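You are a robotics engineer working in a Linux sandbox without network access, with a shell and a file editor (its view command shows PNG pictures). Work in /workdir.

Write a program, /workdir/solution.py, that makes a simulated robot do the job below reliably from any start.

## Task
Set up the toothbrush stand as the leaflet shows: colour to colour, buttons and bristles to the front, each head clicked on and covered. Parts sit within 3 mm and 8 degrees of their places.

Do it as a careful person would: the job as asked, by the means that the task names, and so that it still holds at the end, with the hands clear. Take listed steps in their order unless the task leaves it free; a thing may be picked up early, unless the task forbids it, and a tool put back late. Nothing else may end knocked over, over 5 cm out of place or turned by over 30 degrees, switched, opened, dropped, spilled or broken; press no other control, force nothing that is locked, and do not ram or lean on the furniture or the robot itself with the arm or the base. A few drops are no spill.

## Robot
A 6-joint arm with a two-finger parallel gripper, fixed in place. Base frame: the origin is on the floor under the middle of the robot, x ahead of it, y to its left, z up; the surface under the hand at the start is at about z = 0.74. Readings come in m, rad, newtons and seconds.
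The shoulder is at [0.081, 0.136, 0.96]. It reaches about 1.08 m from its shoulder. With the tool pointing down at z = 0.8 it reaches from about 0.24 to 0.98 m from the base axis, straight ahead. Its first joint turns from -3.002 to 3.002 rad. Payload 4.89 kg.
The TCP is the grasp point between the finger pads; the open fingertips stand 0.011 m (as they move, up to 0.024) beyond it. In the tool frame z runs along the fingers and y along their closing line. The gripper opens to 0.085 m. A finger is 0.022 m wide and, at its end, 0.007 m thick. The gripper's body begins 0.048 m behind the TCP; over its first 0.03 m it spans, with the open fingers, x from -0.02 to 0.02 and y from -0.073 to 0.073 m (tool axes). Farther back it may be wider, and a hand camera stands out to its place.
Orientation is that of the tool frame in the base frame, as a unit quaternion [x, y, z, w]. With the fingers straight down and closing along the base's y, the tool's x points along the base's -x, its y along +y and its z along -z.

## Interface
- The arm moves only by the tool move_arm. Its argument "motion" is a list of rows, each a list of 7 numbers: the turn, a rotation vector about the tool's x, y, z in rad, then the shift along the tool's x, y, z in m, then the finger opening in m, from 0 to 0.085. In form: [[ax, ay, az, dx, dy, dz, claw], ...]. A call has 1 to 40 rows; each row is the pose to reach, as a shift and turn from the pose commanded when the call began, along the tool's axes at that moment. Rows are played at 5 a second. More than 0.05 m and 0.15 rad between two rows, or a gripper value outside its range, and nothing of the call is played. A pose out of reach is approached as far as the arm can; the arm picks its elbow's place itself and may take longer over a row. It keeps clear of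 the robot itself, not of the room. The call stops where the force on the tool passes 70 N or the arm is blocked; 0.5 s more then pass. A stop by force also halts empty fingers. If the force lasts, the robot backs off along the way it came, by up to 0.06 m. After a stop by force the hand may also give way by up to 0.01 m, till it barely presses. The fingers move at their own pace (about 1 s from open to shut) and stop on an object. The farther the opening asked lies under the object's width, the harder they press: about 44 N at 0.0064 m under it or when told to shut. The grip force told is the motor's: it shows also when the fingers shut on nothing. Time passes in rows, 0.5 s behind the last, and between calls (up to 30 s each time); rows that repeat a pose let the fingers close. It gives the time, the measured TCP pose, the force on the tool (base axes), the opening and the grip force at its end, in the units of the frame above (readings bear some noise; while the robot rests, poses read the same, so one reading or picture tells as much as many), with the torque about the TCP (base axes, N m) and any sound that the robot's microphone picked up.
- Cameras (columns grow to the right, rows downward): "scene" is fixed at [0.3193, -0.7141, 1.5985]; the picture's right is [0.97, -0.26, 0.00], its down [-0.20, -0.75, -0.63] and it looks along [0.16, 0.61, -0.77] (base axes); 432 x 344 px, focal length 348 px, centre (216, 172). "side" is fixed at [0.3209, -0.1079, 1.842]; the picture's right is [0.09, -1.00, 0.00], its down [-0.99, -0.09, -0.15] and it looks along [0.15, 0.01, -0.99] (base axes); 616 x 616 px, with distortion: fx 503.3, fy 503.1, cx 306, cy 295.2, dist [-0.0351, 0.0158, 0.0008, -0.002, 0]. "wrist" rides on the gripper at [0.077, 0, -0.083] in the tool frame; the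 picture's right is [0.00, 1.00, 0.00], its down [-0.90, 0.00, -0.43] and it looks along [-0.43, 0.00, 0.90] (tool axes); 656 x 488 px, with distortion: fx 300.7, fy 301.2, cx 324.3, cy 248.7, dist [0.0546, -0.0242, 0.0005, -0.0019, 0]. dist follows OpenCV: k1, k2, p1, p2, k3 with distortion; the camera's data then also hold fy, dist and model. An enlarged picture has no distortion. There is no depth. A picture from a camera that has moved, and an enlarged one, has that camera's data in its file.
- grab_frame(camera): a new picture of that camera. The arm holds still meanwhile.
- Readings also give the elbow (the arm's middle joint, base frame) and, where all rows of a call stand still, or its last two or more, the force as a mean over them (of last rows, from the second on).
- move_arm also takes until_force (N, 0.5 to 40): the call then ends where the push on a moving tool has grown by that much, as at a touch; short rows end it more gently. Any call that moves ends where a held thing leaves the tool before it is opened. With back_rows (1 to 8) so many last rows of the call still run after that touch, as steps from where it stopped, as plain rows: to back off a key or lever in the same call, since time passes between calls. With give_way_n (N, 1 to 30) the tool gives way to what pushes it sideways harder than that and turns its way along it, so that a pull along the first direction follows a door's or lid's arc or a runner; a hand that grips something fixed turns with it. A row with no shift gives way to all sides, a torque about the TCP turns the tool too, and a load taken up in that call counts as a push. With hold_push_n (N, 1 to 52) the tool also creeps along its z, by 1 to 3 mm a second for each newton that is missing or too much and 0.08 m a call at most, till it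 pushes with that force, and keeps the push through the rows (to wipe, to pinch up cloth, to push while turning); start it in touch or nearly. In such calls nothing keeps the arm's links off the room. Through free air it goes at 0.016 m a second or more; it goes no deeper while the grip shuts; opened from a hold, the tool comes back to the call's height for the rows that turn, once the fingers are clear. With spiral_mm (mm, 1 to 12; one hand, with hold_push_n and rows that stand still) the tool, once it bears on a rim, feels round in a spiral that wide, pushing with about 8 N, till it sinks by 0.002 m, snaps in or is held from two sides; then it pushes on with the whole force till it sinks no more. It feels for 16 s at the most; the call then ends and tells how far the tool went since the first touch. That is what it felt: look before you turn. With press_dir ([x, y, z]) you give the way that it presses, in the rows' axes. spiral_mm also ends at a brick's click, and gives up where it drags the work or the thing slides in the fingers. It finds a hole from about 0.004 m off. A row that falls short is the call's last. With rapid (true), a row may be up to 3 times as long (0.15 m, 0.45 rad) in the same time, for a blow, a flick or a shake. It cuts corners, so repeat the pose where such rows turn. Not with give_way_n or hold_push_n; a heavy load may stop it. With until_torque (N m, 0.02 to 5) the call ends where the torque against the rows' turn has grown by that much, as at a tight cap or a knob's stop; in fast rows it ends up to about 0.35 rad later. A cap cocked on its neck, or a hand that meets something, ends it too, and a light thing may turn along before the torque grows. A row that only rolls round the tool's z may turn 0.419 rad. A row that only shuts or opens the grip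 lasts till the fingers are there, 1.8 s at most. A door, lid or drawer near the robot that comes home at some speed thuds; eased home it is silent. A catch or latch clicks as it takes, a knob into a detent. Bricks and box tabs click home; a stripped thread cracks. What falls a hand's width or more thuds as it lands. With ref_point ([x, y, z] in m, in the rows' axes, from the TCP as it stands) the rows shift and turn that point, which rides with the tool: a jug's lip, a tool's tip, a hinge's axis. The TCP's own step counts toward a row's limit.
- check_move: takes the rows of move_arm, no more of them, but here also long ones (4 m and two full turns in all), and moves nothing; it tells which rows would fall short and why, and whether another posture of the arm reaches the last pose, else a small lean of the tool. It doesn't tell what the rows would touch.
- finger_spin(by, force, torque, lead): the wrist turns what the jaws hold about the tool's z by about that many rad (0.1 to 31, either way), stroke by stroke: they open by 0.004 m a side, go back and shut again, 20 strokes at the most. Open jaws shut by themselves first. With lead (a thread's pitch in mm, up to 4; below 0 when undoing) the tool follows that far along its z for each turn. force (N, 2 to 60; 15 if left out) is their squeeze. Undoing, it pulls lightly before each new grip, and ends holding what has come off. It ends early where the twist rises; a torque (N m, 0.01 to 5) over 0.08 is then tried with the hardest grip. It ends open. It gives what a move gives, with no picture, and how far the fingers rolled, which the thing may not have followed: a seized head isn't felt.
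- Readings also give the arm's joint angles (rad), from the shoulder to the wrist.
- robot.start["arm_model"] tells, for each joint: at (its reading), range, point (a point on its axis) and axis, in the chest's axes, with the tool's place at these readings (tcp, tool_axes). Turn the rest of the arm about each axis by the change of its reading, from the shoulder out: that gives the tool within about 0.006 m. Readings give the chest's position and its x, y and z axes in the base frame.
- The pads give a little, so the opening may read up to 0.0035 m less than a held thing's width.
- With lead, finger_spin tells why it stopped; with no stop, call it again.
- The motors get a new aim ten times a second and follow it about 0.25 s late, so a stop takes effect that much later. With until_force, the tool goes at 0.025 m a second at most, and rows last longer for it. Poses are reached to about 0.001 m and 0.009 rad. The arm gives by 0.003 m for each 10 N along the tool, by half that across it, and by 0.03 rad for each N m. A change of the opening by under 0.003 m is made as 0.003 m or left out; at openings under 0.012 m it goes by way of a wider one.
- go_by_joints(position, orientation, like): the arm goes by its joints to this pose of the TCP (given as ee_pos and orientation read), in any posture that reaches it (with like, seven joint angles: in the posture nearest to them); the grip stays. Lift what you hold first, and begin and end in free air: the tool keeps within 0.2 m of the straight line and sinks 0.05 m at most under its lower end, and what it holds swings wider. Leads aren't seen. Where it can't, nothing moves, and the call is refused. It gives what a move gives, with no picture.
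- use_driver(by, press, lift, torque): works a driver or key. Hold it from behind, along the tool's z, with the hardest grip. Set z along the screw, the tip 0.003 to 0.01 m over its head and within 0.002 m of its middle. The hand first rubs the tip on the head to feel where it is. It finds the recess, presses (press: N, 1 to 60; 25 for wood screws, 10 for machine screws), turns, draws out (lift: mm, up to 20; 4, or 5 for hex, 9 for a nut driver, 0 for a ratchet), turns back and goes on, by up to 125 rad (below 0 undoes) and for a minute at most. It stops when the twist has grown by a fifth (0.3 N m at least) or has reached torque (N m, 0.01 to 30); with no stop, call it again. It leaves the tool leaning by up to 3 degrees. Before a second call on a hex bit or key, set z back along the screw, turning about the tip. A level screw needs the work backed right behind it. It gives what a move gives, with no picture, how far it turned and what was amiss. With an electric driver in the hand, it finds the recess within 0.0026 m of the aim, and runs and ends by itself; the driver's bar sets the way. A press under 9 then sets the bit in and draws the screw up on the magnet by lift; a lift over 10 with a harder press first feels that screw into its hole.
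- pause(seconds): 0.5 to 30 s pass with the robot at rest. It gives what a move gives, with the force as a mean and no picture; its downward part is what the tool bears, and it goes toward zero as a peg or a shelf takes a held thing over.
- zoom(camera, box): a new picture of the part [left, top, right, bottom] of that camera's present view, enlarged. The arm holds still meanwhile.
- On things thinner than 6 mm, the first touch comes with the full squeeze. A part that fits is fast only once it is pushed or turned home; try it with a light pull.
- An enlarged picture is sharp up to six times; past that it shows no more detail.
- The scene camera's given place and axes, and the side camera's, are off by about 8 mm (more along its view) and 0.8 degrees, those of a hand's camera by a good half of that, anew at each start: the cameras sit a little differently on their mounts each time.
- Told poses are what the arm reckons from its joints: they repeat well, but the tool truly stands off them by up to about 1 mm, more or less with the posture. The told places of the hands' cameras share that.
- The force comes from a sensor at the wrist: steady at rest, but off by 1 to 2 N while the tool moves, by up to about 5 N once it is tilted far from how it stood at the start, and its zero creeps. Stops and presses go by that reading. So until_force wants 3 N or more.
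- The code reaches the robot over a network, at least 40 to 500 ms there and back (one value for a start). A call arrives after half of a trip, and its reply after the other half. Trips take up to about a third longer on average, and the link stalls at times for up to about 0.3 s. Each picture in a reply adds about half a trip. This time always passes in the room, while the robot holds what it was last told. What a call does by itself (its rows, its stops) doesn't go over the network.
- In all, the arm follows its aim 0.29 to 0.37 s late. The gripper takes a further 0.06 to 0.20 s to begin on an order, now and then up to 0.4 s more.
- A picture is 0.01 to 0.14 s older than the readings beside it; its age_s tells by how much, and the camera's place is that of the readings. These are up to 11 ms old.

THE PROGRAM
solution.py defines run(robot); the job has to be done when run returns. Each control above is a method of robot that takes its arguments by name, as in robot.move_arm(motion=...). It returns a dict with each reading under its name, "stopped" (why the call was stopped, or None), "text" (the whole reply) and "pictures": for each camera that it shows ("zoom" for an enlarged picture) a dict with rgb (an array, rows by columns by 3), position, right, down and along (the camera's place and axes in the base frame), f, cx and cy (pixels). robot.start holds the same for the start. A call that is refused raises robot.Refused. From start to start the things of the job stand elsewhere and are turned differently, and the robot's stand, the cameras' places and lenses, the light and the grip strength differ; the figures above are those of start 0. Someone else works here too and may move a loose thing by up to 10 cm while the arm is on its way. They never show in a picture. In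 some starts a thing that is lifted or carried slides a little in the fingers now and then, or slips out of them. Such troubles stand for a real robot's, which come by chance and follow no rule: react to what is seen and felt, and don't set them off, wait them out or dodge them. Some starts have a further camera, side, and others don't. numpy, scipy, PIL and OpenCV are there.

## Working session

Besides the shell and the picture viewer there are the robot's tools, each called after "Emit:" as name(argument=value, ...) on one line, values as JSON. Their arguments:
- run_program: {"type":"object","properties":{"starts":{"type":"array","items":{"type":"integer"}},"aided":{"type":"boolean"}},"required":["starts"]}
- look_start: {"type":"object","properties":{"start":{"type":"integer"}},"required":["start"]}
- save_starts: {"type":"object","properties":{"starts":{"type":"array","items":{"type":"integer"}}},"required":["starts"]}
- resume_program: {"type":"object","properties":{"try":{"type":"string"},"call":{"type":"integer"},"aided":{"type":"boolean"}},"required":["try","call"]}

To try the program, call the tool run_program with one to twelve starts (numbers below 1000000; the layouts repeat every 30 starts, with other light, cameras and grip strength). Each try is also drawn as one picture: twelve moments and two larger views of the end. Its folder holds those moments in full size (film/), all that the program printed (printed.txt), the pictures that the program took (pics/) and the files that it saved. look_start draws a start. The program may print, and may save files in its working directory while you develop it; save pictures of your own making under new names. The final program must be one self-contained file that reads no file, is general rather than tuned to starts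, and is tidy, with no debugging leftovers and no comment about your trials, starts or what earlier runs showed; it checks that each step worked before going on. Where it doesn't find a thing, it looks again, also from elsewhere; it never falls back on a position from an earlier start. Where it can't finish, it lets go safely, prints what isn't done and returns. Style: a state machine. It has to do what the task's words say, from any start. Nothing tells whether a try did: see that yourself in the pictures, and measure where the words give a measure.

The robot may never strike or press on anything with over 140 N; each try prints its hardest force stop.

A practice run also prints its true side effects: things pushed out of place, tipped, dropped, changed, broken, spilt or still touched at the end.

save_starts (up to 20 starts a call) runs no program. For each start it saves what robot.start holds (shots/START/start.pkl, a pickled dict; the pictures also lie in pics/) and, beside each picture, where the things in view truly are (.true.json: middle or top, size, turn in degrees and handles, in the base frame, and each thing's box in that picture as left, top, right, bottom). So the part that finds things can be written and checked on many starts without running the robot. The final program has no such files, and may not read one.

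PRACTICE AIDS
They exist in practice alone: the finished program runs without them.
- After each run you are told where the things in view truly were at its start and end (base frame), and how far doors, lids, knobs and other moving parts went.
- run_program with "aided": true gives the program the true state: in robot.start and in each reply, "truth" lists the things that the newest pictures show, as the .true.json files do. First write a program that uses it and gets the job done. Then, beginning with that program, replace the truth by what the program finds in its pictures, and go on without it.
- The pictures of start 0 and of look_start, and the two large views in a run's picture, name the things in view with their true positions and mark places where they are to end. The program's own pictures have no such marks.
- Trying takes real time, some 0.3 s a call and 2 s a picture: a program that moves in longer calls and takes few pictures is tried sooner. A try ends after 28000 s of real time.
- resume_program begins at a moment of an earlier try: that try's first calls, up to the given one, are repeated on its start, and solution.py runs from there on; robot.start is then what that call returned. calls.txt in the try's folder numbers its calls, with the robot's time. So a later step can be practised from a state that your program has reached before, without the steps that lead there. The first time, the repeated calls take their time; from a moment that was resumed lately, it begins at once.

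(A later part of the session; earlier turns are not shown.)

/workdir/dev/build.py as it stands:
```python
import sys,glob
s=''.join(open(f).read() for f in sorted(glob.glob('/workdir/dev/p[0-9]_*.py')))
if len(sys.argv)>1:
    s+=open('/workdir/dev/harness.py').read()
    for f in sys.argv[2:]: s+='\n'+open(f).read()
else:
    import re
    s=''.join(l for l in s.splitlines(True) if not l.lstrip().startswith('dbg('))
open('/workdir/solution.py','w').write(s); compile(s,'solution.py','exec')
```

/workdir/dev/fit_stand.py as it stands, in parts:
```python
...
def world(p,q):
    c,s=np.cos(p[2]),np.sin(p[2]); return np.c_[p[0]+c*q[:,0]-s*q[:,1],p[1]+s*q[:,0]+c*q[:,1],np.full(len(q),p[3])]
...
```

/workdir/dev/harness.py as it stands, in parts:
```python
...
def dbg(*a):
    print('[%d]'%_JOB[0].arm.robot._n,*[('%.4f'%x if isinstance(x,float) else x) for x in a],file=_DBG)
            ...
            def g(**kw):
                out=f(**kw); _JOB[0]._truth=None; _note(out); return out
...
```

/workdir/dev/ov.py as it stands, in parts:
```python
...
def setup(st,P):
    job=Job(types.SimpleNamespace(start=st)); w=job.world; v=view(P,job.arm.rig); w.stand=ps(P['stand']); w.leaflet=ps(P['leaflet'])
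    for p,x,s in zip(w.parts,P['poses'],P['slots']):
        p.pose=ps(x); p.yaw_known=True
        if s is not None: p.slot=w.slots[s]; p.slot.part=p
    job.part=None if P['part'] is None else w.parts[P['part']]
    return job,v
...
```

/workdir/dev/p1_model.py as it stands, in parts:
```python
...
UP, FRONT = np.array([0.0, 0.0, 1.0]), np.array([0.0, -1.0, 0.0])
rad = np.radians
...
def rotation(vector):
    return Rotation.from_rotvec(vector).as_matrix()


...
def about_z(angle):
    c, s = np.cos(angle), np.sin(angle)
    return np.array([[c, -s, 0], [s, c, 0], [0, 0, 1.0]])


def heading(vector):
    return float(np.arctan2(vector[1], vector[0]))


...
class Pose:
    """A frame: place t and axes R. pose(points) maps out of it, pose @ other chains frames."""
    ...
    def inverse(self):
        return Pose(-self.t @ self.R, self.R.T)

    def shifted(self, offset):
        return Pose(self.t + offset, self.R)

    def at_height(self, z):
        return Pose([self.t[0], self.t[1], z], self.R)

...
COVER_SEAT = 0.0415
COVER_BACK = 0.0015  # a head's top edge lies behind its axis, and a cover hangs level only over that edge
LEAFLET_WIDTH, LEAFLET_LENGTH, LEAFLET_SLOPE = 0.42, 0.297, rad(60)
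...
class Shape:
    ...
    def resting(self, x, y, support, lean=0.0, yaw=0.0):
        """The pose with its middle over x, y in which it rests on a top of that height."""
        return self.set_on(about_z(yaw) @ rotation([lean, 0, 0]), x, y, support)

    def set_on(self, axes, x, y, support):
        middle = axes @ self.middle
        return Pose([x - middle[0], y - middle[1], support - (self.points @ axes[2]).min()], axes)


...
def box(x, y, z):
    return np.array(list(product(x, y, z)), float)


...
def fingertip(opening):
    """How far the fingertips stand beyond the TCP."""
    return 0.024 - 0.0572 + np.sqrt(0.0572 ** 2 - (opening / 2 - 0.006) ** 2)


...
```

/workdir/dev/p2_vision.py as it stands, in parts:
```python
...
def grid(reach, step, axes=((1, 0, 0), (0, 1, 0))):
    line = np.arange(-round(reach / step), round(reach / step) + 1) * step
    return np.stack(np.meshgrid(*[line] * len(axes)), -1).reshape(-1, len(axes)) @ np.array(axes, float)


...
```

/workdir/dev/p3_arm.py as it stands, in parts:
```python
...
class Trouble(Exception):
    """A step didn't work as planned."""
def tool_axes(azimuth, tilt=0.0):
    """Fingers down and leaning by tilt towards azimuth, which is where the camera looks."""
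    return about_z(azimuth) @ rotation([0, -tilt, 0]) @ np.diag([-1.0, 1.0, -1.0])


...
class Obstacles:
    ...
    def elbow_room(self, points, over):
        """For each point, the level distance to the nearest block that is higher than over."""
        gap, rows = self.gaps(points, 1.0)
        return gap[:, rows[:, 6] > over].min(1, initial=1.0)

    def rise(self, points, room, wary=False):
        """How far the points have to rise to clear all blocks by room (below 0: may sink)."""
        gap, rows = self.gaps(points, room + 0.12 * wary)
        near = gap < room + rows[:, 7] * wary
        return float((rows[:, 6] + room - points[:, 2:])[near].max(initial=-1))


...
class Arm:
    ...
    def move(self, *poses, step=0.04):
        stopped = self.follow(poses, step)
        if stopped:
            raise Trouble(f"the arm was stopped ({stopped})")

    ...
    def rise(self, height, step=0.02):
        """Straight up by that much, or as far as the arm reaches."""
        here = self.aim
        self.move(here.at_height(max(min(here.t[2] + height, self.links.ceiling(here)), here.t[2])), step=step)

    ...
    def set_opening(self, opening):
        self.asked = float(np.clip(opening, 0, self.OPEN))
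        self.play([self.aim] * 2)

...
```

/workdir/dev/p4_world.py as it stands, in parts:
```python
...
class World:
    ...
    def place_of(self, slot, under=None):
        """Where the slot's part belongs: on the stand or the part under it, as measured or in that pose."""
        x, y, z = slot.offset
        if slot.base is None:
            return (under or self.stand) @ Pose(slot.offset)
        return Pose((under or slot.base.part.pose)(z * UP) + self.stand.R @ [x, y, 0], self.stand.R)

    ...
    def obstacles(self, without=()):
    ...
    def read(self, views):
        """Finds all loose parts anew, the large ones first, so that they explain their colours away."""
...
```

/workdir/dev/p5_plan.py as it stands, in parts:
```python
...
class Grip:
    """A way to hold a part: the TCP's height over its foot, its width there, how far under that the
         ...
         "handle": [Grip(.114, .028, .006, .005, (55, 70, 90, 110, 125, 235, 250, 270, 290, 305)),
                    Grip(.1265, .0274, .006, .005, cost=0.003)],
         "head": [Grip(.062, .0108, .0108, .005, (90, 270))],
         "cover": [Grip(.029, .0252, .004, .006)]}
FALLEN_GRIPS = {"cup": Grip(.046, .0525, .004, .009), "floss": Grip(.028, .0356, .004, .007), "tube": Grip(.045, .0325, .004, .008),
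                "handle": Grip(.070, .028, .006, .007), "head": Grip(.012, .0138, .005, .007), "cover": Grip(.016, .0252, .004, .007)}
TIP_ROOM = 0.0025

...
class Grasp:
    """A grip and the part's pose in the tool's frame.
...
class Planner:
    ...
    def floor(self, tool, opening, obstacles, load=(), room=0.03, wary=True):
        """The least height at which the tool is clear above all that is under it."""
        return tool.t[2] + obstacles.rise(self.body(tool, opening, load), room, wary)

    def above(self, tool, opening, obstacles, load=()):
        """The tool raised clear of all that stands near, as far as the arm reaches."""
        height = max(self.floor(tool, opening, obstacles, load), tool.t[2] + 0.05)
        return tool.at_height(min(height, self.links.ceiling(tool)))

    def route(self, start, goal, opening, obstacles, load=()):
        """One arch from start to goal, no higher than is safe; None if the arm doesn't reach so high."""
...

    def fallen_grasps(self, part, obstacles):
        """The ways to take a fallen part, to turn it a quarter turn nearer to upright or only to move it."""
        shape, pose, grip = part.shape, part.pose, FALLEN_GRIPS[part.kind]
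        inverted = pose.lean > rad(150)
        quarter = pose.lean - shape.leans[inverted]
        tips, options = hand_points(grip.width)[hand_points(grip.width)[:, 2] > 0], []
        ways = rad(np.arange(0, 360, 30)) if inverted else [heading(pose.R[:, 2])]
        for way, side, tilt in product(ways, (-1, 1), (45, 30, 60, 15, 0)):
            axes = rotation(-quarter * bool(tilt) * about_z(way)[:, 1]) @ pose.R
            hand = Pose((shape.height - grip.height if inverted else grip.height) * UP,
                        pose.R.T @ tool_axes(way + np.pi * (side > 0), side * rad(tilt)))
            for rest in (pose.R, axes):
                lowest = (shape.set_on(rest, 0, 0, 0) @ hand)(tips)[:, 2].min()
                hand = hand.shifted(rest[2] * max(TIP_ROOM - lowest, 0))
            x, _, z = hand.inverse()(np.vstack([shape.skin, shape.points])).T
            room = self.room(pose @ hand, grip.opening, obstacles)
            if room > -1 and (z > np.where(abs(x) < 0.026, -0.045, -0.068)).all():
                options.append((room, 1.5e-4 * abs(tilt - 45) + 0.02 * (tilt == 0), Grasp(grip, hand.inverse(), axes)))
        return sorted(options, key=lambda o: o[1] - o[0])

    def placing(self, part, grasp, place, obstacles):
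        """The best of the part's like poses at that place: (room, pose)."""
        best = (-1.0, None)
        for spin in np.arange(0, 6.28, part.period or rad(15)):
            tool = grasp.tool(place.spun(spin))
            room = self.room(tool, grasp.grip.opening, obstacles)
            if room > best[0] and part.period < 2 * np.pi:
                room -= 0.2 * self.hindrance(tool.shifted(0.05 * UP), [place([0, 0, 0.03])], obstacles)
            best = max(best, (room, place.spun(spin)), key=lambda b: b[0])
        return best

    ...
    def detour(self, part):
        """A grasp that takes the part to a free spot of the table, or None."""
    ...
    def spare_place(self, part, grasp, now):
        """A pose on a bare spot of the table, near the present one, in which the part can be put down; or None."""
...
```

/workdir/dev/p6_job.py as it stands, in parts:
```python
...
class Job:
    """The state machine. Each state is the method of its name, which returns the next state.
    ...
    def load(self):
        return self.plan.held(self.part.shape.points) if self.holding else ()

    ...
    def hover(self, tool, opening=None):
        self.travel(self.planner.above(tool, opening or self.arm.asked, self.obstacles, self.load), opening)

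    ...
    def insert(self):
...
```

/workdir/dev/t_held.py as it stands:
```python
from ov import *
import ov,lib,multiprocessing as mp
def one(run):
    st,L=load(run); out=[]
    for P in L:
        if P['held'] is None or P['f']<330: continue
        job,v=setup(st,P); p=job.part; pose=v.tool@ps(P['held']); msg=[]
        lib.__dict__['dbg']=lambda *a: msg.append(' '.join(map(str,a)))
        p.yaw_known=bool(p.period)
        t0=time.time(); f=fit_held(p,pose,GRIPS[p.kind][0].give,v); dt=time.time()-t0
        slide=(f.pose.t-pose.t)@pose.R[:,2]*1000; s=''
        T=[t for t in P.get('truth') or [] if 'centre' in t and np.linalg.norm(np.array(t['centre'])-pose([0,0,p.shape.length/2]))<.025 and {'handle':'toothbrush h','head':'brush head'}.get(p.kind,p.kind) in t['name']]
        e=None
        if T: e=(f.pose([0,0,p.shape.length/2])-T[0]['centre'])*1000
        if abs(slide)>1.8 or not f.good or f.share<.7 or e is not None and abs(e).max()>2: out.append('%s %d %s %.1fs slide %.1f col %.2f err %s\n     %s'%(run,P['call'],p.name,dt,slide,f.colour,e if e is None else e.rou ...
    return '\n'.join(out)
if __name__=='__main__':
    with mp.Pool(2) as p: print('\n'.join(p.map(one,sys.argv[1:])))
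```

View /workdir/runs/019_start35/film.png

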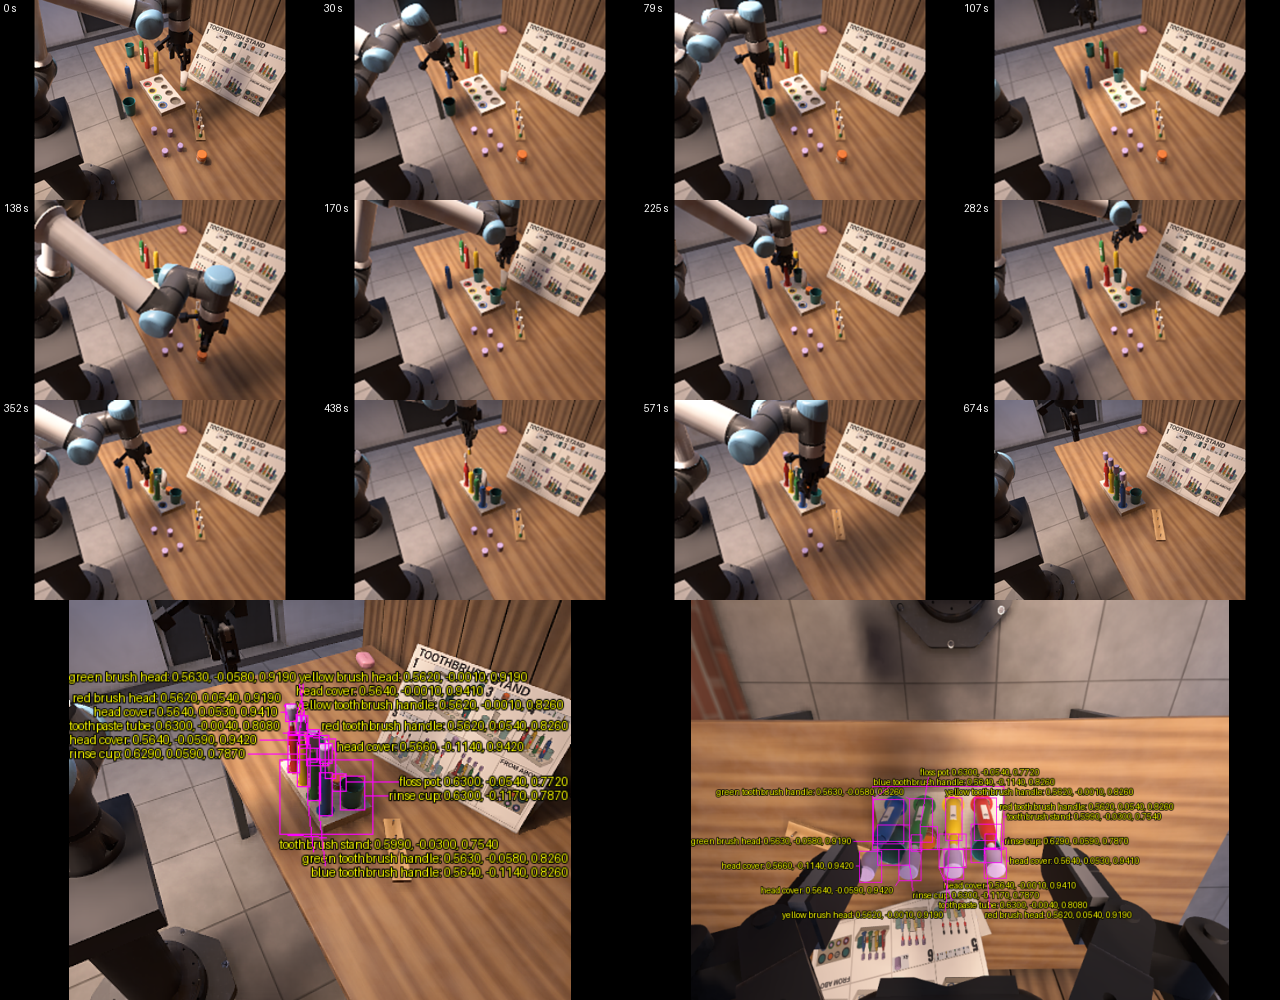

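```bash
cd /workdir/dev && sed -i 's/^COVER_BACK = 0.0015/COVER_BACK = 0.0012/' p1_model.py && sed -i 's/shape.leans\[inverted\]/shape.leans[1 if inverted else 0]/; s/Grip(.1265, .0274, .006, .005, cost=0.003)/Grip(.1265, .0274, .006, .005, cost=0.008)/' p5_plan.py && sed -n '/INSPECT red handle/,/VERIFY red handle off/p' ../runs/019_start31/dbg.txt | grep -v "play" | cut -c1-230 | head -40; grep -h "plan 0.1[12]\|plan 0.1000\|plan 0.080" ../runs/019*/dbg.txt | cut -c1-80; tail -22 ../runs/019_start37/dbg.txt | grep -v "File\|  self\|  opt\|~" | cut -c1-200; grep "examine" ../runs/019_start3[57]/dbg.txt | cut -c1-170
```

```text
[98] == INSPECT red handle t 208.2000
[100]    locate red handle moved [ 0.0727 -0.9196] at [0.696 0.138] yaw 0.0 share 0.7327 148 colour 0.6568
[100]    front -87.7993 0.9019 0.9868
[100] == APPROACH red handle t 213.4000
[100]    plan 0.1140  az 2.2007 tilt 0.0000
[103]    there? red handle 0.8109
[103]    there? green handle 0.6929
[103]    there? blue handle 0.7056
[103]    there? cup 0.7151
[104]    locate red handle moved [-0.0857 -0.0367] at [0.6959 0.1379] yaw -87.8 share 0.8634 139 colour 0.7767
[104] == GRASP red handle t 217.3000
[108] == CARRY red handle t 228.1000
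[109] == AIM red handle t 231.3000
[110]    TRUE red toothbrush handle [ 0.637 -0.07   1.005] -87.0000 {'tilt': 1, 'foot_top_z': [0.926, 1.083]}
[110]    held red handle | foot [-0.1 -0.1 -1.4] turn [0.2 0.2] share 0.75 114 | foot [-0.1 -0.1 -1.6] turn [0.2 0.2] share 0.75 116 | foot [-0.1 -0.1 -1.6] turn [0.2 0.2] share 0.76 118
[110]    stand [ 0.4884 -0.1133  0.    ] -0.0287 1.0000 241
[111] == AIM red handle t 235.7000
[112]    TRUE red toothbrush handle [ 0.639 -0.07   0.864] -84.0000 {'tilt': 0, 'foot_top_z': [0.786, 0.943]}
[112]    held red handle | foot [-0.2 -0.2 -0.2] turn [-0.1  0.1] share 0.71 108 | foot [-0.2 -0.2 -0.2] turn [-0.1  0.1] share 0.71 108 | foot [-0.2 -0.2 -0.3] turn [-0.1  0.1] share 0.72 110
[112]    stand [0.4706 0.3942 0.    ] -0.0609 1.0000 196
[112] == INSERT red handle t 235.7000
[113]    left -0.3092 True
[113] == RELEASE red handle t 241.7000
[115] == VERIFY red handle t 245.8000
[117]    TRUE red toothbrush handle [ 0.639 -0.07   0.826] -84.0000 {'tilt': 0, 'foot_top_z': [0.748, 0.905]}
[117]    locate red handle moved [-0.1337  0.461 ] at [ 0.6389 -0.0689] yaw -88.9 share 0.6728 109 colour 0.6709
[117]    front -83.6597 0.9042 0.9967
[117]    VERIFY red handle off 0.4800 lean 0.0000 angle 5.2623 seated True
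[117] == INSPECT red handle t 247.6000
[117] == APPROACH red handle t 247.6000
[117]    plan 0.1140  az -13.6597 tilt 0.0000
[119]    there? red handle 0.5562
[119]    there? yellow handle 0.3881
[119]    there? blue handle 0.7917
[119]    there? cup 0.7208
[119]    there? cup 0.5954
[119]    there? floss 0.8011
[120]    locate red handle moved [ 0.2601 -0.1608] at [ 0.6391 -0.0691] yaw -83.7 share 0.7717 98 colour 0.4653
[120] == GRASP red handle t 250.4000
[124] == CARRY red handle t 261.8000
[83]    plan 0.0800  az -1.1014 tilt 0.0000
[100]    plan 0.1140  az 9.9852 tilt 0.0000
[119]    plan 0.1265  az -1.6275 tilt 0.0000
[137]    plan 0.1265  az -21.1880 tilt 0.0000
[155]    plan 0.1265  az 28.5568 tilt 0.0000
[83]    plan 0.0800  az -91.2655 tilt 0.0000
[100]    plan 0.1140  az 2.2007 tilt 0.0000
[117]    plan 0.1140  az -13.6597 tilt 0.0000
[135]    plan 0.1265  az -27.5348 tilt 0.0000
[153]    plan 0.1265  az -36.6819 tilt 0.0000
[171]    plan 0.1265  az 28.2246 tilt 0.0000
[83]    plan 0.0800  az -69.7579 tilt 0.0000
[100]    plan 0.1140  az 57.4941 tilt 0.0000
[119]    plan 0.1265  az 16.5594 tilt 0.0000
[149]    plan 0.1265  az 13.6117 tilt 0.0000
[167]    plan 0.1265  az -6.2456 tilt 0.0000
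[185]    plan 0.1265  az -27.0936 tilt 0.0000
[84]    plan 0.0800  az 45.9415 tilt 0.0000
[101]    plan 0.1140  az 26.1899 tilt 0.0000
[124]    plan 0.1265  az -0.3409 tilt 0.0000
[152] == INSPECT yellow handle t 272.1000
[152] == APPROACH yellow handle t 272.1000
[152] Traceback (most recent call last):
    try: _run(robot)
    Job(robot).run()
    state = getattr(self, state.name.lower())()
    quarter = pose.lean - shape.leans[inverted]
TypeError: tuple indices must be integers or slices, not numpy.bool

../runs/019_start35/dbg.txt:[147]    examine yellow handle lean 0 yaw 0 [0.6619 0.1537 0.8074] share 0.7731 310 colour 0.8494
../runs/019_start35/dbg.txt:[147]    examine yellow handle lean 90 yaw 14 [0.6534 0.1669 0.754 ] share 0.0821 39 colour 0.2358
../runs/019_start35/dbg.txt:[147]    examine yellow handle lean 89 yaw 109 [0.6881 0.1628 0.7539] share 0.1333 66 colour 0.3235
../runs/019_start35/dbg.txt:[147]    examine yellow handle lean 90 yaw -167 [0.6608 0.1691 0.754 ] share 0.1138 57 colour 0.2664
../runs/019_start35/dbg.txt:[147]    examine yellow handle lean 90 yaw -71 [0.6873 0.1624 0.7539] share 0.1216 58 colour 0.2700
../runs/019_start37/dbg.txt:[152]    examine yellow handle lean 0 yaw 0 [0.4757 0.0661 0.8084] share 0.1552 43 colour 0.3147
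../runs/019_start37/dbg.txt:[152]    examine yellow handle lean 90 yaw 82 [0.4858 0.0715 0.7542] share 0.0682 29 colour 0.2410
../runs/019_start37/dbg.txt:[152]    examine yellow handle lean 90 yaw 134 [0.5151 0.1067 0.7544] share 0.4599 218 colour 0.7922
../runs/019_start37/dbg.txt:[152]    examine yellow handle lean 89 yaw -114 [0.4767 0.074  0.7545] share 0.1012 42 colour 0.2046
../runs/019_start37/dbg.txt:[152]    examine yellow handle lean 90 yaw -46 [0.5128 0.1045 0.7545] share 0.8603 394 colour 0.8064
```

```bash
cd /workdir/dev && cat > x_drop.py <<'EOF'
# practice only: a short job in which each part is let go once, leaning, a little over a free spot
_KEEP=globals().get('_KEEP') or ['left cup','floss','tube','red handle','red head','cover on the red head']
_MODE=globals().get('_MODE','tip')
_dropped=set(); _carry=Job.carry; _choose=Job.choose
def _c(self):
    for s in self.world.slots:
        if s.name not in _KEEP: s.tries=99
    return _choose(self)
Job.choose=_c
def _k(self):
    if self.slot.name in _dropped: return _carry(self)
    _dropped.add(self.slot.name); arm=self.arm
    rng=np.random.default_rng(int(arm.robot.start['pictures']['wrist']['rgb'].sum())+len(_dropped))
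    if _MODE=='tip':
        place=self.planner.spare_place(self.part,self.plan,self.carried); tool=self.plan.tool(place)
        az=heading(tool.t)+rng.uniform(-1.5,1.5)
        tool=Pose(tool.t,tool_axes(az,rad(-55)))
        tool=tool.at_height(self.planner.floor(tool,arm.asked,self.obstacles,self.load,0.015,False))
        self.hover(tool); arm.move(tool); arm.set_opening(self.plan.grip.opening+.01); arm.rise(.06)
    else:
        _,place=self.planner.placing(self.part,self.plan,self.world.place_of(self.slot),self.obstacles)
        goal=self.planner.above(self.plan.tool(place),arm.asked,self.obstacles,self.load)
        path=self.planner.route(arm.aim,goal,arm.asked,self.obstacles,self.load)
        k=int(rng.uniform(0.05,0.6)*len(path))+1
        arm.move(*path[:k]); arm.asked=self.plan.grip.opening; arm.move(*path[k:k+3])
    dbg('!! DROPPED',self.part.name)
    raise Trouble('practice drop')
Job.carry=_k
EOF
python3 build.py debug x_drop.py && python3 - <<'EOF'
import sys; sys.path.insert(0,'/workdir/dev')
import os; os.chdir('/workdir/dev')
from ov import *
st,L=load('019_start37'); job,v=setup(st,L[-1]); w=job.world
w.bare=(grid(.3,.02)+[.6,-.1,0])[:,:2]
for kind in ('handle','cup','floss','tube','head','cover'):
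    p=[p for p in w.parts if p.kind==kind][-1]; old=p.pose
    for lean in p.shape.leans[1:]:
      for yaw in (0,1,2,3,4,5):
        p.pose=p.shape.resting(.62,-.24,w.table,lean,yaw) if kind!='handle' else p.shape.resting(.7,.06,w.table,lean,yaw)
        t=time.time(); g=job.planner.detour(p)
        if yaw in (0,3) or g is None or abs(180-np.degrees(g.tool(p.pose).lean)-45)>1:
            pl=g and job.planner.spare_place(p,g,p.pose)
            print(kind,round(np.degrees(lean)),yaw,g and (round(180-np.degrees(g.tool(p.pose).lean)),round(180-np.degrees(g.tool(pl).lean)),(g.held.inverse().t*1000).round(),round(np.degrees(pl.lean)),pl.t),'%.1fs'%(time.time()-t))
    p.pose=old
EOF
```

```text
handle 90 0 (15, 75, array([ 0., 14., 70.]), 0, array([0.7 , 0.18, 0.74])) 0.2s
handle 90 3 (45, 45, array([ 0., 13., 70.]), 0, array([0.7 , 0.18, 0.74])) 0.1s
handle 90 4 (15, 75, array([ 0., 14., 70.]), 0, array([0.7 , 0.18, 0.74])) 0.1s
handle 90 5 (30, 60, array([ 0., 14., 70.]), 0, array([0.74, 0.16, 0.74])) 0.1s
cup 87 0 (15, 72, array([ 0., -0., 46.]), 0, array([ 0.42, -0.16,  0.74])) 0.2s
cup 87 1 None 0.0s
cup 87 2 None 0.0s
cup 87 3 None 0.0s
cup 87 4 None 0.0s
cup 87 5 None 0.0s
cup 180 0 (30, 63, array([-0.,  0., 32.]), 87, array([ 0.721, -0.374,  0.764])) 0.6s
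cup 180 1 (30, 63, array([ 0.,  0., 32.]), 87, array([ 0.721, -0.374,  0.764])) 0.6s
cup 180 2 (30, 63, array([ 0., -0., 32.]), 87, array([ 0.721, -0.374,  0.764])) 0.6s
cup 180 3 (30, 63, array([ 0., -0., 32.]), 87, array([ 0.721, -0.374,  0.764])) 0.6s
cup 180 4 (30, 63, array([ 0., -0., 32.]), 87, array([ 0.721, -0.374,  0.764])) 0.6s
cup 180 5 (30, 63, array([ 0., -0., 32.]), 87, array([ 0.721, -0.374,  0.764])) 0.6s
floss 90 0 (0, 0, array([-0.,  7., 28.]), 90, array([ 0.761, -0.352,  0.758])) 0.1s
floss 90 1 None 0.0s
floss 90 2 None 0.0s
floss 90 3 None 0.0s
floss 90 4 None 0.0s
floss 90 5 None 0.0s
floss 180 0 None 0.3s
floss 180 1 None 0.3s
floss 180 2 None 0.3s
floss 180 3 None 0.3s
floss 180 4 None 0.3s
floss 180 5 None 0.3s
tube 94 0 None 0.0s
tube 94 1 None 0.0s
tube 94 2 None 0.0s
tube 94 3 (0, 0, array([-0., 11., 44.]), 94, array([ 0.673, -0.303,  0.758])) 0.1s
tube 94 4 (0, 0, array([ 0., 11., 44.]), 94, array([ 0.785, -0.379,  0.758])) 0.1s
tube 94 5 None 0.0s
head 90 0 None 0.0s
head 90 1 None 0.0s
head 90 2 None 0.0s
head 90 3 (0, 0, array([-0., 19., 12.]), 90, array([ 0.712, -0.318,  0.748])) 0.1s
head 90 4 (0, 0, array([-0., 19., 12.]), 90, array([ 0.767, -0.364,  0.748])) 0.1s
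head 90 5 None 0.0s
cover 90 0 None 0.0s
cover 90 1 None 0.0s
cover 90 2 None 0.0s
cover 90 3 None 0.0s
cover 90 4 None 0.0s
cover 90 5 None 0.0s
cover 180 0 (45, 45, array([ 7., 13.,  6.]), 90, array([ 0.44 , -0.184,  0.753])) 0.3s
cover 180 3 (45, 45, array([ -9., -12.,   6.]), 90, array([ 0.44 , -0.184,  0.753])) 0.3s
```

```bash
cd /workdir/dev && python3 - <<'EOF'
s=open('p5_plan.py').read()
a=s.index('    def fallen_grasps'); b=s.index('    def placing')
s=s[:a]+'''    def fallen_grasps(self, part, obstacles):
        """The ways to take a fallen part, to turn it a quarter turn nearer to upright or only to move it."""
        shape, pose, options = part.shape, part.pose, []
        inverted = pose.lean > rad(150)
        quarter = pose.lean - shape.leans[1 if inverted else 0]
        ways = rad(np.arange(0, 360, 30)) if inverted else [heading(pose.R[:, 2])]
        tilts = [(tilt, quarter) for tilt in (45, 30, 60, 15)] + [(tilt, 0) for tilt in (0, 15, -15, 30, -30, -45)]
        for grip, way, side, (tilt, turn) in product(FALLEN_GRIPS[part.kind], ways, (-1, 1), tilts):
            axes = rotation(-turn * about_z(way)[:, 1]) @ pose.R
            hand = Pose((shape.height - grip.height if inverted else grip.height) * UP,
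                        pose.R.T @ tool_axes(way + np.pi * (side > 0), side * rad(tilt)))
            tips = box((-.011, .011), (-grip.width / 2, grip.width / 2), [fingertip(grip.width)])
            for rest in (pose.R, axes):
                lowest = (shape.set_on(rest, 0, 0, 0) @ hand)(tips)[:, 2].min()
                hand = hand.shifted(rest[2] * max(TIP_ROOM - lowest, 0))
            x, _, z = hand.inverse()(np.vstack([shape.skin, shape.points])).T
            if (z > np.where(abs(x) < 0.026, -0.045, -0.068)).all():
                room = self.room(pose @ hand, grip.opening, obstacles)
                cost = grip.cost + (1.5e-4 * abs(tilt - 45) if turn else 0.012)
                options += [(room, cost, Grasp(grip, hand.inverse(), axes))] * (room > -1)
        return sorted(options, key=lambda o: o[1] - o[0])

'''+s[b:]
a=s.index('FALLEN_GRIPS = '); b=s.index('TIP_ROOM =')
s=s[:a]+'''FALLEN_GRIPS = {"cup": [Grip(.046, .0525, .004, .008), Grip(.02, .050, .004, .005, cost=0.005), Grip(.066, .055, .004, .005, cost=0.005)],
                "floss": [Grip(.028, .0356, .004, .006)],
                "tube": [Grip(.045, .0325, .004, .007), Grip(.014, .0316, .005, .005, cost=0.005)],
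                "handle": [Grip(.066, .028, .006, .006), Grip(.04, .028, .006, .005, cost=0.005)],
                "head": [Grip(.012, .0138, .005, .006)],
                "cover": [Grip(.016, .0252, .004, .006)]}
'''+s[b:]
open('p5_plan.py','w').write(s)
EOF
cat > t_fall.py <<'EOF'
from ov import *
import collections,multiprocessing as mp
def one(run):
    st,L=load(run); out=collections.defaultdict(collections.Counter); rng=np.random.default_rng(1)
    for P in [P for P in L if P['held'] is not None][::6]:
        job,v=setup(st,P); w=job.world; w.bare=(grid(.3,.02)+[.6,-.1,0])[:,:2]; p=job.part; old=p.pose; n=0
        while n<8:
            k=rng.uniform(0,1); xy=old.t[:2]*k+w.stand.t[:2]*(1-k)+rng.normal(0,.03,2)
            p.pose=p.shape.resting(*xy,w.table,rng.choice(p.shape.leans[1:]),rng.uniform(0,6.28))
            if w.obstacles([p]).elbow_room(p.pose(p.shape.skin),w.table).min()<0: continue
            n+=1; g=job.planner.detour(p)
            out[p.kind]['none' if g is None else 'move' if abs(Pose([0,0,0],g.axes).lean-p.pose.lean)<.1 else 'turn']+=1
    return out
if __name__=='__main__':
    T=collections.defaultdict(collections.Counter)
    with mp.Pool(2) as p:
        for o in p.map(one,sys.argv[1:]):
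            for k,c in o.items(): T[k]+=c
    for k,c in T.items(): print(k,dict(c))
EOF
time python3 t_fall.py 019_start30 019_start31 019_start35 017_start36 017_start38
```

```text
multiprocessing.pool.RemoteTraceback: 
"""
Traceback (most recent call last):
  File "/workdir/dev/t_fall.py", line 11, in one
    n+=1; g=job.planner.detour(p)
            ~~~~~~~~~~~~~~~~~~^^^
  File "all", line 1580, in detour
  File "all", line 1544, in fallen_grasps
TypeError: can't multiply sequence by non-int of type 'numpy.bool'
"""

The above exception was the direct cause of the following exception:

Traceback (most recent call last):
  File "/workdir/dev/t_fall.py", line 17, in <module>
    for o in p.map(one,sys.argv[1:]):
             ~~~~~^^^^^^^^^^^^^^^^^^
TypeError: can't multiply sequence by non-int of type 'numpy.bool'

real	0m0.999s
user	0m1.294s
sys	0m0.336s
```

```bash
cd /workdir/dev && python3 - <<'EOF'
s=open('p5_plan.py').read()
s=s.replace('''            if (z > np.where(abs(x) < 0.026, -0.045, -0.068)).all():
                room = self.room(pose @ hand, grip.opening, obstacles)
                cost = grip.cost + (1.5e-4 * abs(tilt - 45) if turn else 0.012)
                options += [(room, cost, Grasp(grip, hand.inverse(), axes))] * (room > -1)
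''','''            room = self.room(pose @ hand, grip.opening, obstacles)
            if room > -1 and (z > np.where(abs(x) < 0.026, -0.045, -0.068)).all():
                options.append((room, grip.cost + (1.5e-4 * abs(tilt - 45) if turn else 0.012), Grasp(grip, hand.inverse(), axes)))
''')
open('p5_plan.py','w').write(s)
EOF
time python3 t_fall.py 019_start30 019_start31 019_start35 017_start36 017_start38
```

```text
cup {'turn': 36, 'move': 3, 'none': 1}
tube {'none': 6, 'move': 11, 'turn': 7}
handle {'turn': 35, 'move': 4, 'none': 1}
head {'none': 10, 'turn': 15, 'move': 15}
cover {'none': 3, 'turn': 33, 'move': 4}
real	1m5.432s
user	1m49.682s
sys	0m0.325s
```

```bash
cd /workdir/dev && python3 build.py debug x_drop.py
```

```text
(no output)
```

Emit:
run_program(starts=[33,39,46], aided=true)

```text
start 33: the program ran to its end; ended at 980 s after 455 calls; force stops 0; side effects: none; picture: runs/020_start33/film.png
truly, at the start (base frame, m): toothbrush stand middle [0.587, -0.121, 0.754], turned -85.0 degrees; red toothbrush handle middle [0.433, 0.028, 0.818], turned -80.0 degrees; head cover middle [0.403, -0.269, 0.756], turned 174.0 degrees; yellow toothbrush handle middle [0.635, 0.128, 0.818], turned -88.0 degrees; head cover middle [0.53, -0.374, 0.756], turned -74.0 degrees; green toothbrush handle middle [0.586, 0.095, 0.818], turned -29.0 degrees; head cover middle [0.566, -0.435, 0.756], turned -102.0 degrees; blue toothbrush handle middle [0.424, 0.116, 0.818], turned -78.0 degrees; head cover middle [0.475, -0.356, 0.756], turned -142.0 degrees; rinse cup middle [0.762, 0.262, 0.779], turned -115.0 degrees; toothpaste tube middle [0.476, 0.212, 0.8], turned -108.0 degrees; floss pot middle [0.387, -0.39, 0.764],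 turned 133.0 degrees; rinse cup middle [0.533, -0.514, 0.779], turned 51.0 degrees; red brush head middle [0.626, -0.43, 0.786], turned -96.0 degrees; yellow brush head middle [0.636, -0.343, 0.786], turned -96.0 degrees; green brush head middle [0.622, -0.474, 0.786], turned -96.0 degrees
truly, at the end (base frame, m): toothbrush stand middle [0.587, -0.121, 0.754], turned -85.0 degrees; red toothbrush handle middle [0.449, 0.278, 0.754], turned -107.0 degrees; head cover middle [0.403, -0.269, 0.756], turned 174.0 degrees; yellow toothbrush handle middle [0.635, 0.128, 0.818], turned -88.0 degrees; head cover middle [0.53, -0.374, 0.756], turned -74.0 degrees; green toothbrush handle middle [0.586, 0.095, 0.818], turned -29.0 degrees; head cover middle [0.566, -0.435, 0.756], turned -102.0 degrees; blue toothbrush handle middle [0.424, 0.116, 0.818], turned -78.0 degrees; head cover middle [0.475, -0.356, 0.756], turned -142.0 degrees; rinse cup middle [0.61, -0.031, 0.787], turned -140.0 degrees; toothpaste tube middle [0.616, -0.093, 0.808], turned 95.0 degrees; floss pot middle [0.619, -0.143, 0.772], turned -109.0 degrees; rinse cup middle [0.469, -0.564, 0.766], turned 42.0 degrees; red brush head middle [0.626, -0.43, 0.786], turned -96.0 degrees; yellow brush head middle [0.636, -0.343, 0.786], turned -96.0 degrees; green brush head middle [0.622, -0.474, 0.786], turned -96.0 degrees
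carry: practice drop
carry: practice drop
carry: practice drop
carry: practice drop
examine: the red handle isn't where it seemed to be
examine: the red handle isn't where it seemed to be
examine: there is no clear way
examine: the red handle isn't where it seemed to be
choose: no part for the red handle is in sight
examine: the red handle isn't where it seemed to be
examine: there is no clear way
choose: no part for the red handle is in sight
Not done: right cup, red handle, yellow handle, green handle, blue handle, red head, yellow head, green head, blue head, cover on the red head, cover on the yellow head, cover on the green head, cover on the blue head
pictures 189 real 903 s

start 39: the program ran to its end; ended at 417 s after 180 calls; force stops 0; side effects: dental floss is still touched; picture: runs/020_start39/film.png
truly, at the start (base frame, m): toothbrush stand middle [0.705, -0.108, 0.754], turned -87.0 degrees; red toothbrush handle middle [0.707, 0.154, 0.818], turned -110.0 degrees; head cover middle [0.599, -0.251, 0.756], turned -113.0 degrees; yellow toothbrush handle middle [0.759, 0.1, 0.818], turned -123.0 degrees; head cover middle [0.67, -0.335, 0.756], turned -120.0 degrees; green toothbrush handle middle [0.635, 0.194, 0.818], turned -78.0 degrees; head cover middle [0.585, -0.348, 0.756], turned -97.0 degrees; blue toothbrush handle middle [0.64, 0.133, 0.818], turned -134.0 degrees; head cover middle [0.655, -0.41, 0.756], turned 6.0 degrees; rinse cup middle [0.758, 0.264, 0.779], turned 166.0 degrees; toothpaste tube middle [0.679, 0.284, 0.8], turned 16.0 degrees; floss pot middle [0.8, -0.412, 0.764], turned -77.0 degrees; rinse cup middle [0.674, -0.605, 0.779], turned 105.0 degrees; red brush head middle [0.736, -0.434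, 0.786], turned -94.0 degrees; yellow brush head middle [0.742, -0.346, 0.786], turned -94.0 degrees; green brush head middle [0.732, -0.478, 0.786], turned -94.0 degrees
truly, at the end (base frame, m): toothbrush stand middle [0.705, -0.108, 0.754], turned -87.0 degrees; red toothbrush handle middle [0.707, 0.154, 0.818], turned -110.0 degrees; head cover middle [0.599, -0.251, 0.756], turned -113.0 degrees; yellow toothbrush handle middle [0.759, 0.1, 0.818], turned -123.0 degrees; head cover middle [0.67, -0.335, 0.756], turned -120.0 degrees; green toothbrush handle middle [0.635, 0.194, 0.818], turned -78.0 degrees; head cover middle [0.585, -0.348, 0.756], turned -97.0 degrees; blue toothbrush handle middle [0.64, 0.133, 0.818], turned -134.0 degrees; head cover middle [0.655, -0.41, 0.756], turned 6.0 degrees; rinse cup middle [0.633, 0.019, 0.026], turned 17.0 degrees; toothpaste tube middle [0.679, 0.284, 0.8], turned 16.0 degrees; floss pot middle [0.8, -0.411, 0.779], turned -77.0 degrees; rinse cup middle [0.731, -0.019, 0.787], turned 152.0 degrees; red brush head middle [0.736, -0.434, 0.786], turned -94.0 degrees; yellow brush head middle [0.742, -0.346, 0.786], turned -94.0 degrees; green brush head middle [0.732, -0.478, 0.786], turned -94.0 degrees
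approach: the tube isn't where it seemed to be
carry: practice drop
approach: the blue head isn't where it seemed to be
6)
    ~~~~~~~~~~^^^^^^
  File "solution.py", line 1724, in hover
    self.travel(self.planner.above(tool, opening or self.arm.asked, self.obstacles, self.load), opening)
    ~~~~~~~~~~~^^^^^^^^^^^^^^^^^^^^^^^^^^^^^^^^^^^^^^^^^^^^^^^^^^^^^^^^^^^^^^^^^^^^^^^^^^^^^^^^^^^^^^^^^
  File "solution.py", line 1715, in travel
    path = self.planner.route(arm.aim, goal, max(arm.asked, opening or 0), self.obstacles, self.load)
  File "solution.py", line 1484, in route
    path = self.links.between(start, goal, int(np.linalg.norm(goal.t - start.t) / 0.03) + 2)
                                           ~~~^^^^^^^^^^^^^^^^^^^^^^^^^^^^^^^^^^^^^^^^^
OverflowError: cannot convert float infinity to integer

pictures 85 real 388 s

start 46: the program ran to its end; ended at 210 s after 94 calls; force stops 0; side effects: dental floss is still touched; picture: runs/020_start46/film.png
truly, at the start (base frame, m): toothbrush stand middle [0.592, -0.023, 0.754], turned -85.0 degrees; red toothbrush handle middle [0.608, 0.173, 0.818], turned -112.0 degrees; head cover middle [0.456, -0.132, 0.756], turned -27.0 degrees; yellow toothbrush handle middle [0.479, 0.032, 0.818], turned -99.0 degrees; head cover middle [0.427, -0.23, 0.756], turned -109.0 degrees; green toothbrush handle middle [0.509, 0.281, 0.818], turned -92.0 degrees; head cover middle [0.527, -0.381, 0.756], turned -75.0 degrees; blue toothbrush handle middle [0.447, 0.124, 0.818], turned -127.0 degrees; head cover middle [0.427, -0.41, 0.756], turned 4.0 degrees; rinse cup middle [0.662, 0.297, 0.779], turned 29.0 degrees; toothpaste tube middle [0.492, 0.216, 0.8], turned -34.0 degrees; floss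 pot middle [0.546, -0.32, 0.764], turned -82.0 degrees; rinse cup middle [0.441, -0.502, 0.779], turned -73.0 degrees; red brush head middle [0.626, -0.294, 0.786], turned -80.0 degrees; yellow brush head middle [0.61, -0.207, 0.786], turned -80.0 degrees; green brush head middle [0.634, -0.337, 0.786], turned -80.0 degrees
truly, at the end (base frame, m): toothbrush stand middle [0.592, -0.023, 0.754], turned -85.0 degrees; red toothbrush handle middle [0.608, 0.173, 0.818], turned -112.0 degrees; head cover middle [0.456, -0.132, 0.756], turned -27.0 degrees; yellow toothbrush handle middle [0.479, 0.032, 0.818], turned -99.0 degrees; head cover middle [0.427, -0.23, 0.756], turned -109.0 degrees; green toothbrush handle middle [0.509, 0.281, 0.818], turned -92.0 degrees; head cover middle [0.527, -0.381, 0.756], turned -75.0 degrees; blue toothbrush handle middle [0.447, 0.124, 0.818], turned -127.0 degrees; head cover middle [0.427, -0.41, 0.756], turned 4.0 degrees; rinse cup middle [0.622, 0.413, 0.766], turned 90.0 degrees; toothpaste tube middle [0.492, 0.216, 0.8], turned -34.0 degrees; floss pot middle [0.546, -0.319, 0.779], turned -82.0 degrees; rinse cup middle [0.614, 0.068, 0.787], turned -23.0 degrees; red brush head middle [0.626, -0.294, 0.786], turned -80.0 degrees; yellow brush head middle [0.61, -0.207, 0.786], turned -80.0 degrees; green brush head middle [0.634, -0.337, 0.786], turned -80.0 degrees
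carry: practice drop
6)
    ~~~~~~~~~~^^^^^^
  File "solution.py", line 1724, in hover
    self.travel(self.planner.above(tool, opening or self.arm.asked, self.obstacles, self.load), opening)
    ~~~~~~~~~~~^^^^^^^^^^^^^^^^^^^^^^^^^^^^^^^^^^^^^^^^^^^^^^^^^^^^^^^^^^^^^^^^^^^^^^^^^^^^^^^^^^^^^^^^^
  File "solution.py", line 1715, in travel
    path = self.planner.route(arm.aim, goal, max(arm.asked, opening or 0), self.obstacles, self.load)
  File "solution.py", line 1484, in route
    path = self.links.between(start, goal, int(np.linalg.norm(goal.t - start.t) / 0.03) + 2)
                                           ~~~^^^^^^^^^^^^^^^^^^^^^^^^^^^^^^^^^^^^^^^^^
OverflowError: cannot convert float infinity to integer

pictures 40 real 200 s
```

```bash
cd /workdir/runs && grep -n "TROUBLE\|DROPPED\|examine\|read red handle\|TRUE red\|plan\|bare" 020_start33/dbg.txt | cut -c1-170 | head -80; echo; grep -B7 "TROUBLE APPROACH" 020_start39/dbg.txt | cut -c1-150
```

```text
9:[15]    read red handle (np.float32(0.7), [0.436, 0.034, 0.808], 0)
36:[36]    read red handle (0.89, [0.433, 0.028, 0.808], 0)
55:[36]    plan 0.0680  az -60.0000 tilt 0.0000
73:[47] !! DROPPED cup
74:[47] !! TROUBLE CARRY practice drop
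93:[73]    read red handle (0.85, [0.433, 0.028, 0.808], 0)
112:[73]    plan 0.0680  az 15.0000 tilt 0.0000
145:[88]    plan 0.0480  az -60.0000 tilt 0.0000
162:[99] !! DROPPED floss
163:[99] !! TROUBLE CARRY practice drop
177:[115]    read red handle (0.84, [0.433, 0.028, 0.808], 0)
196:[119]    examine floss lean 0 yaw 0 [ 0.3975 -0.4347  0.7639] share 0.1750 63 colour 0.2575
197:[119]    examine floss lean 90 yaw -10 [ 0.3991 -0.4305  0.7583] share 0.7342 279 colour 0.9536
198:[119]    examine floss lean 90 yaw 93 [ 0.3745 -0.4424  0.758 ] share 0.1416 49 colour 0.3091
199:[119]    examine floss lean 89 yaw -105 [ 0.3877 -0.4357  0.7585] share 0.2762 95 colour 0.2328
200:[119]    examine floss lean 90 yaw -10 [ 0.3991 -0.4305  0.7583] share 0.7421 282 colour 0.9536
201:[119]    examine floss lean 180 yaw 0 [ 0.3989 -0.4322  0.7639] share 0.2014 85 colour 0.1719
204:[119]    plan 0.0280 aside az -100.3957 tilt 45.0000
221:[128]    bare? 289 [0.   0.   0.   0.   0.   0.   0.   0.   0.99 1.  ]
231:[136]    examine floss lean 0 yaw 0 [ 0.4698 -0.4503  0.7639] share 0.6853 270 colour 0.7831
232:[136]    examine floss lean 89 yaw 72 [ 0.4611 -0.4493  0.7581] share 0.1705 75 colour 0.3489
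233:[136]    examine floss lean 89 yaw 83 [ 0.4634 -0.4451  0.7581] share 0.1240 60 colour 0.2279
234:[136]    examine floss lean 89 yaw -108 [ 0.4764 -0.4347  0.7582] share 0.1422 59 colour 0.0015
235:[136]    examine floss lean 89 yaw -10 [ 0.4739 -0.4519  0.7583] share 0.2272 102 colour 0.1852
236:[136]    examine floss lean 180 yaw 0 [ 0.4697 -0.4503  0.7628] share 0.5259 244 colour 0.1656
239:[136]    plan 0.0480  az -60.0000 tilt 0.0000
279:[153]    plan 0.0800  az -107.9990 tilt 0.0000
299:[166] !! DROPPED tube
300:[166] !! TROUBLE CARRY practice drop
315:[183]    read red handle (0.87, [0.433, 0.028, 0.808], 0)
333:[187]    examine tube lean 0 yaw 2 [0.5609 0.2427 0.7999] share 0.2025 49 colour 0.1864
334:[187]    examine tube lean 0 yaw 153 [0.5609 0.2428 0.7999] share 0.1435 34 colour 0.2717
335:[187]    examine tube lean 0 yaw -178 [0.5613 0.2428 0.8002] share 0.1653 40 colour 0.1918
336:[187]    examine tube lean 0 yaw -29 [0.5613 0.2429 0.8   ] share 0.1339 32 colour 0.2468
337:[187]    examine tube lean 94 yaw 86 [0.5843 0.2382 0.7531] share 0.1256 56 colour 0.3228
338:[187]    examine tube lean 93 yaw 129 [0.5774 0.2545 0.7537] share 0.5102 226 colour 0.8847
339:[187]    examine tube lean 94 yaw 173 [0.5482 0.267  0.7529] share 0.1273 56 colour 0.4475
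340:[187]    examine tube lean 95 yaw -88 [0.5784 0.2701 0.753 ] share 0.0655 29 colour -0.0077
343:[187]    plan 0.0450 aside az 38.8435 tilt 45.0000
359:[196]    bare? 240 [0.   0.   0.   0.   0.   0.   0.   0.5  0.44 1.  ]
369:[204]    examine tube lean 0 yaw 89 [0.5096 0.3284 0.801 ] share 0.4556 154 colour 0.7184
370:[204]    examine tube lean 0 yaw 116 [0.5094 0.3285 0.8005] share 0.6997 240 colour 0.7894
371:[204]    examine tube lean 0 yaw -91 [0.5096 0.3284 0.801 ] share 0.4559 155 colour 0.7168
372:[204]    examine tube lean 0 yaw -64 [0.5094 0.3285 0.8005] share 0.7122 245 colour 0.7891
373:[204]    examine tube lean 94 yaw 87 [0.5375 0.3202 0.7535] share 0.1701 74 colour 0.2583
374:[204]    examine tube lean 94 yaw 114 [0.5365 0.3402 0.753 ] share 0.1599 67 colour 0.4111
375:[204]    examine tube lean 95 yaw -159 [0.4951 0.3534 0.7533] share 0.1380 57 colour 0.2613
376:[204]    examine tube lean 95 yaw -93 [0.487  0.3191 0.7533] share 0.0934 41 colour 0.1064
381:[206]    plan 0.0800  az -64.3094 tilt 0.0000
417:[223]    plan 0.1140  az -11.2234 tilt 0.0000
434:[235] !! DROPPED red handle
435:[235] !! TROUBLE CARRY practice drop
442:[240]    TRUE red toothbrush handle [0.449 0.278 0.754] -107.0000 {'tilt': 90, 'foot_top_z': [0.737, 0.771]}
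450:[252]    read red handle (0.43, [0.396, 0.294, 0.754], 90) (np.float32(0.32), [0.279, -0.782, 0.754], 90)
467:[256]    examine red handle lean 0 yaw 0 [0.4028 0.2666 0.8076] share 0.1604 47 colour 0.1692
468:[256]    examine red handle lean 88 yaw 73 [0.4209 0.2863 0.7545] share 0.4093 194 colour 0.4500
469:[256]    examine red handle lean 91 yaw 82 [0.4112 0.2882 0.754 ] share 0.1949 92 colour 0.2283
470:[256]    examine red handle lean 89 yaw -107 [0.4145 0.2884 0.7539] share 0.4756 224 colour 0.4701
471:[256]    examine red handle lean 90 yaw -98 [0.4058 0.2912 0.754 ] share 0.1783 84 colour 0.1920
472:[256] !! TROUBLE EXAMINE the red handle isn't where it seemed to be
489:[281]    read red handle (np.float64(0.42), [0.278, -0.782, 0.754], 90) (np.float64(0.33), [0.496, -0.823, 0.754], 90)
506:[285]    examine red handle lean 0 yaw 0 [ 0.2891 -0.7812  0.8074] share 0.1727 57 colour 0.1248
507:[285]    examine red handle lean 90 yaw 2 [ 0.2665 -0.8002  0.7542] share 0.1199 56 colour 0.0597
508:[285]    examine red handle lean 91 yaw 91 [ 0.262  -0.7901  0.7546] share 0.2590 122 colour 0.1134
509:[285]    examine red handle lean 90 yaw -177 [ 0.2686 -0.8052  0.7542] share 0.1532 72 colour 0.0959
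510:[285]    examine red handle lean 90 yaw -92 [ 0.2661 -0.7899  0.754 ] share 0.2417 117 colour 0.1727
511:[285] !! TROUBLE EXAMINE the red handle isn't where it seemed to be
528:[310]    read red handle (np.float64(0.26), [0.322, -0.839, 0.754], 90) (np.float64(0.1), [0.399, 0.293, 0.754], 90)
544:[312] !! TROUBLE EXAMINE there is no clear way
555:[326]    read red handle (np.float64(0.31), [0.189, -0.735, 0.754], 90) (np.float64(0.3), [0.349, -0.839, 0.754], 90)
572:[330]    examine red handle lean 0 yaw 0 [ 0.2013 -0.7384  0.8076] share 0.1467 33 colour 0.1130
573:[330]    examine red handle lean 91 yaw 8 [ 0.1826 -0.7548  0.7541] share 0.1220 56 colour 0.1022
574:[330]    examine red handle lean 91 yaw 89 [ 0.1777 -0.7571  0.7539] share 0.2765 125 colour 0.1141
575:[330]    examine red handle lean 90 yaw -166 [ 0.1852 -0.7583  0.7541] share 0.1149 54 colour 0.1050
576:[330]    examine red handle lean 90 yaw -90 [ 0.1802 -0.7499  0.754 ] share 0.2215 105 colour 0.0362
577:[330] !! TROUBLE EXAMINE the red handle isn't where it seemed to be
593:[354]    read red handle
622:[379]    read red handle (np.float64(0.09), [0.398, 0.293, 0.754], 90)
639:[383]    examine red handle lean 0 yaw 0 [0.4057 0.2738 0.8076] share 0.1111 34 colour 0.1426
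640:[383]    examine red handle lean 89 yaw 73 [0.4204 0.2866 0.7541] share 0.4000 190 colour 0.4331

[36] == APPROACH left cup t 70.6000
[36]    plan 0.0680  az 15.0000 tilt 0.0000
[37]    play 11  [0.7605 0.2658 0.9433] e [0.3 0.3 0.2] F [-0.7, -0.1, -0.5] w 0.0713 g 0.0000  
[38]    there? red handle 0.8237
[38]    there? yellow handle 0.7646
[38]    there? cup 0.7406
[38]    there? tube 0.0000
[38] !! TROUBLE APPROACH the tube isn't where it seemed to be
--
[137]    plan 0.0480  az -30.0000 tilt 0.0000
[138]    play 14  [ 0.7988 -0.4131  0.872 ] e [-0.9  0.  -0.8] F [-0.9, 0.1, -0.5] w 0.0481 g 0.3000  
[139]    there? floss 0.6325
[139]    there? red head 0.6927
[139]    there? yellow head 0.2214
[139]    there? green head 0.6997
[139]    there? blue head 0.0000
[139] !! TROUBLE APPROACH the blue head isn't where it seemed to be
```

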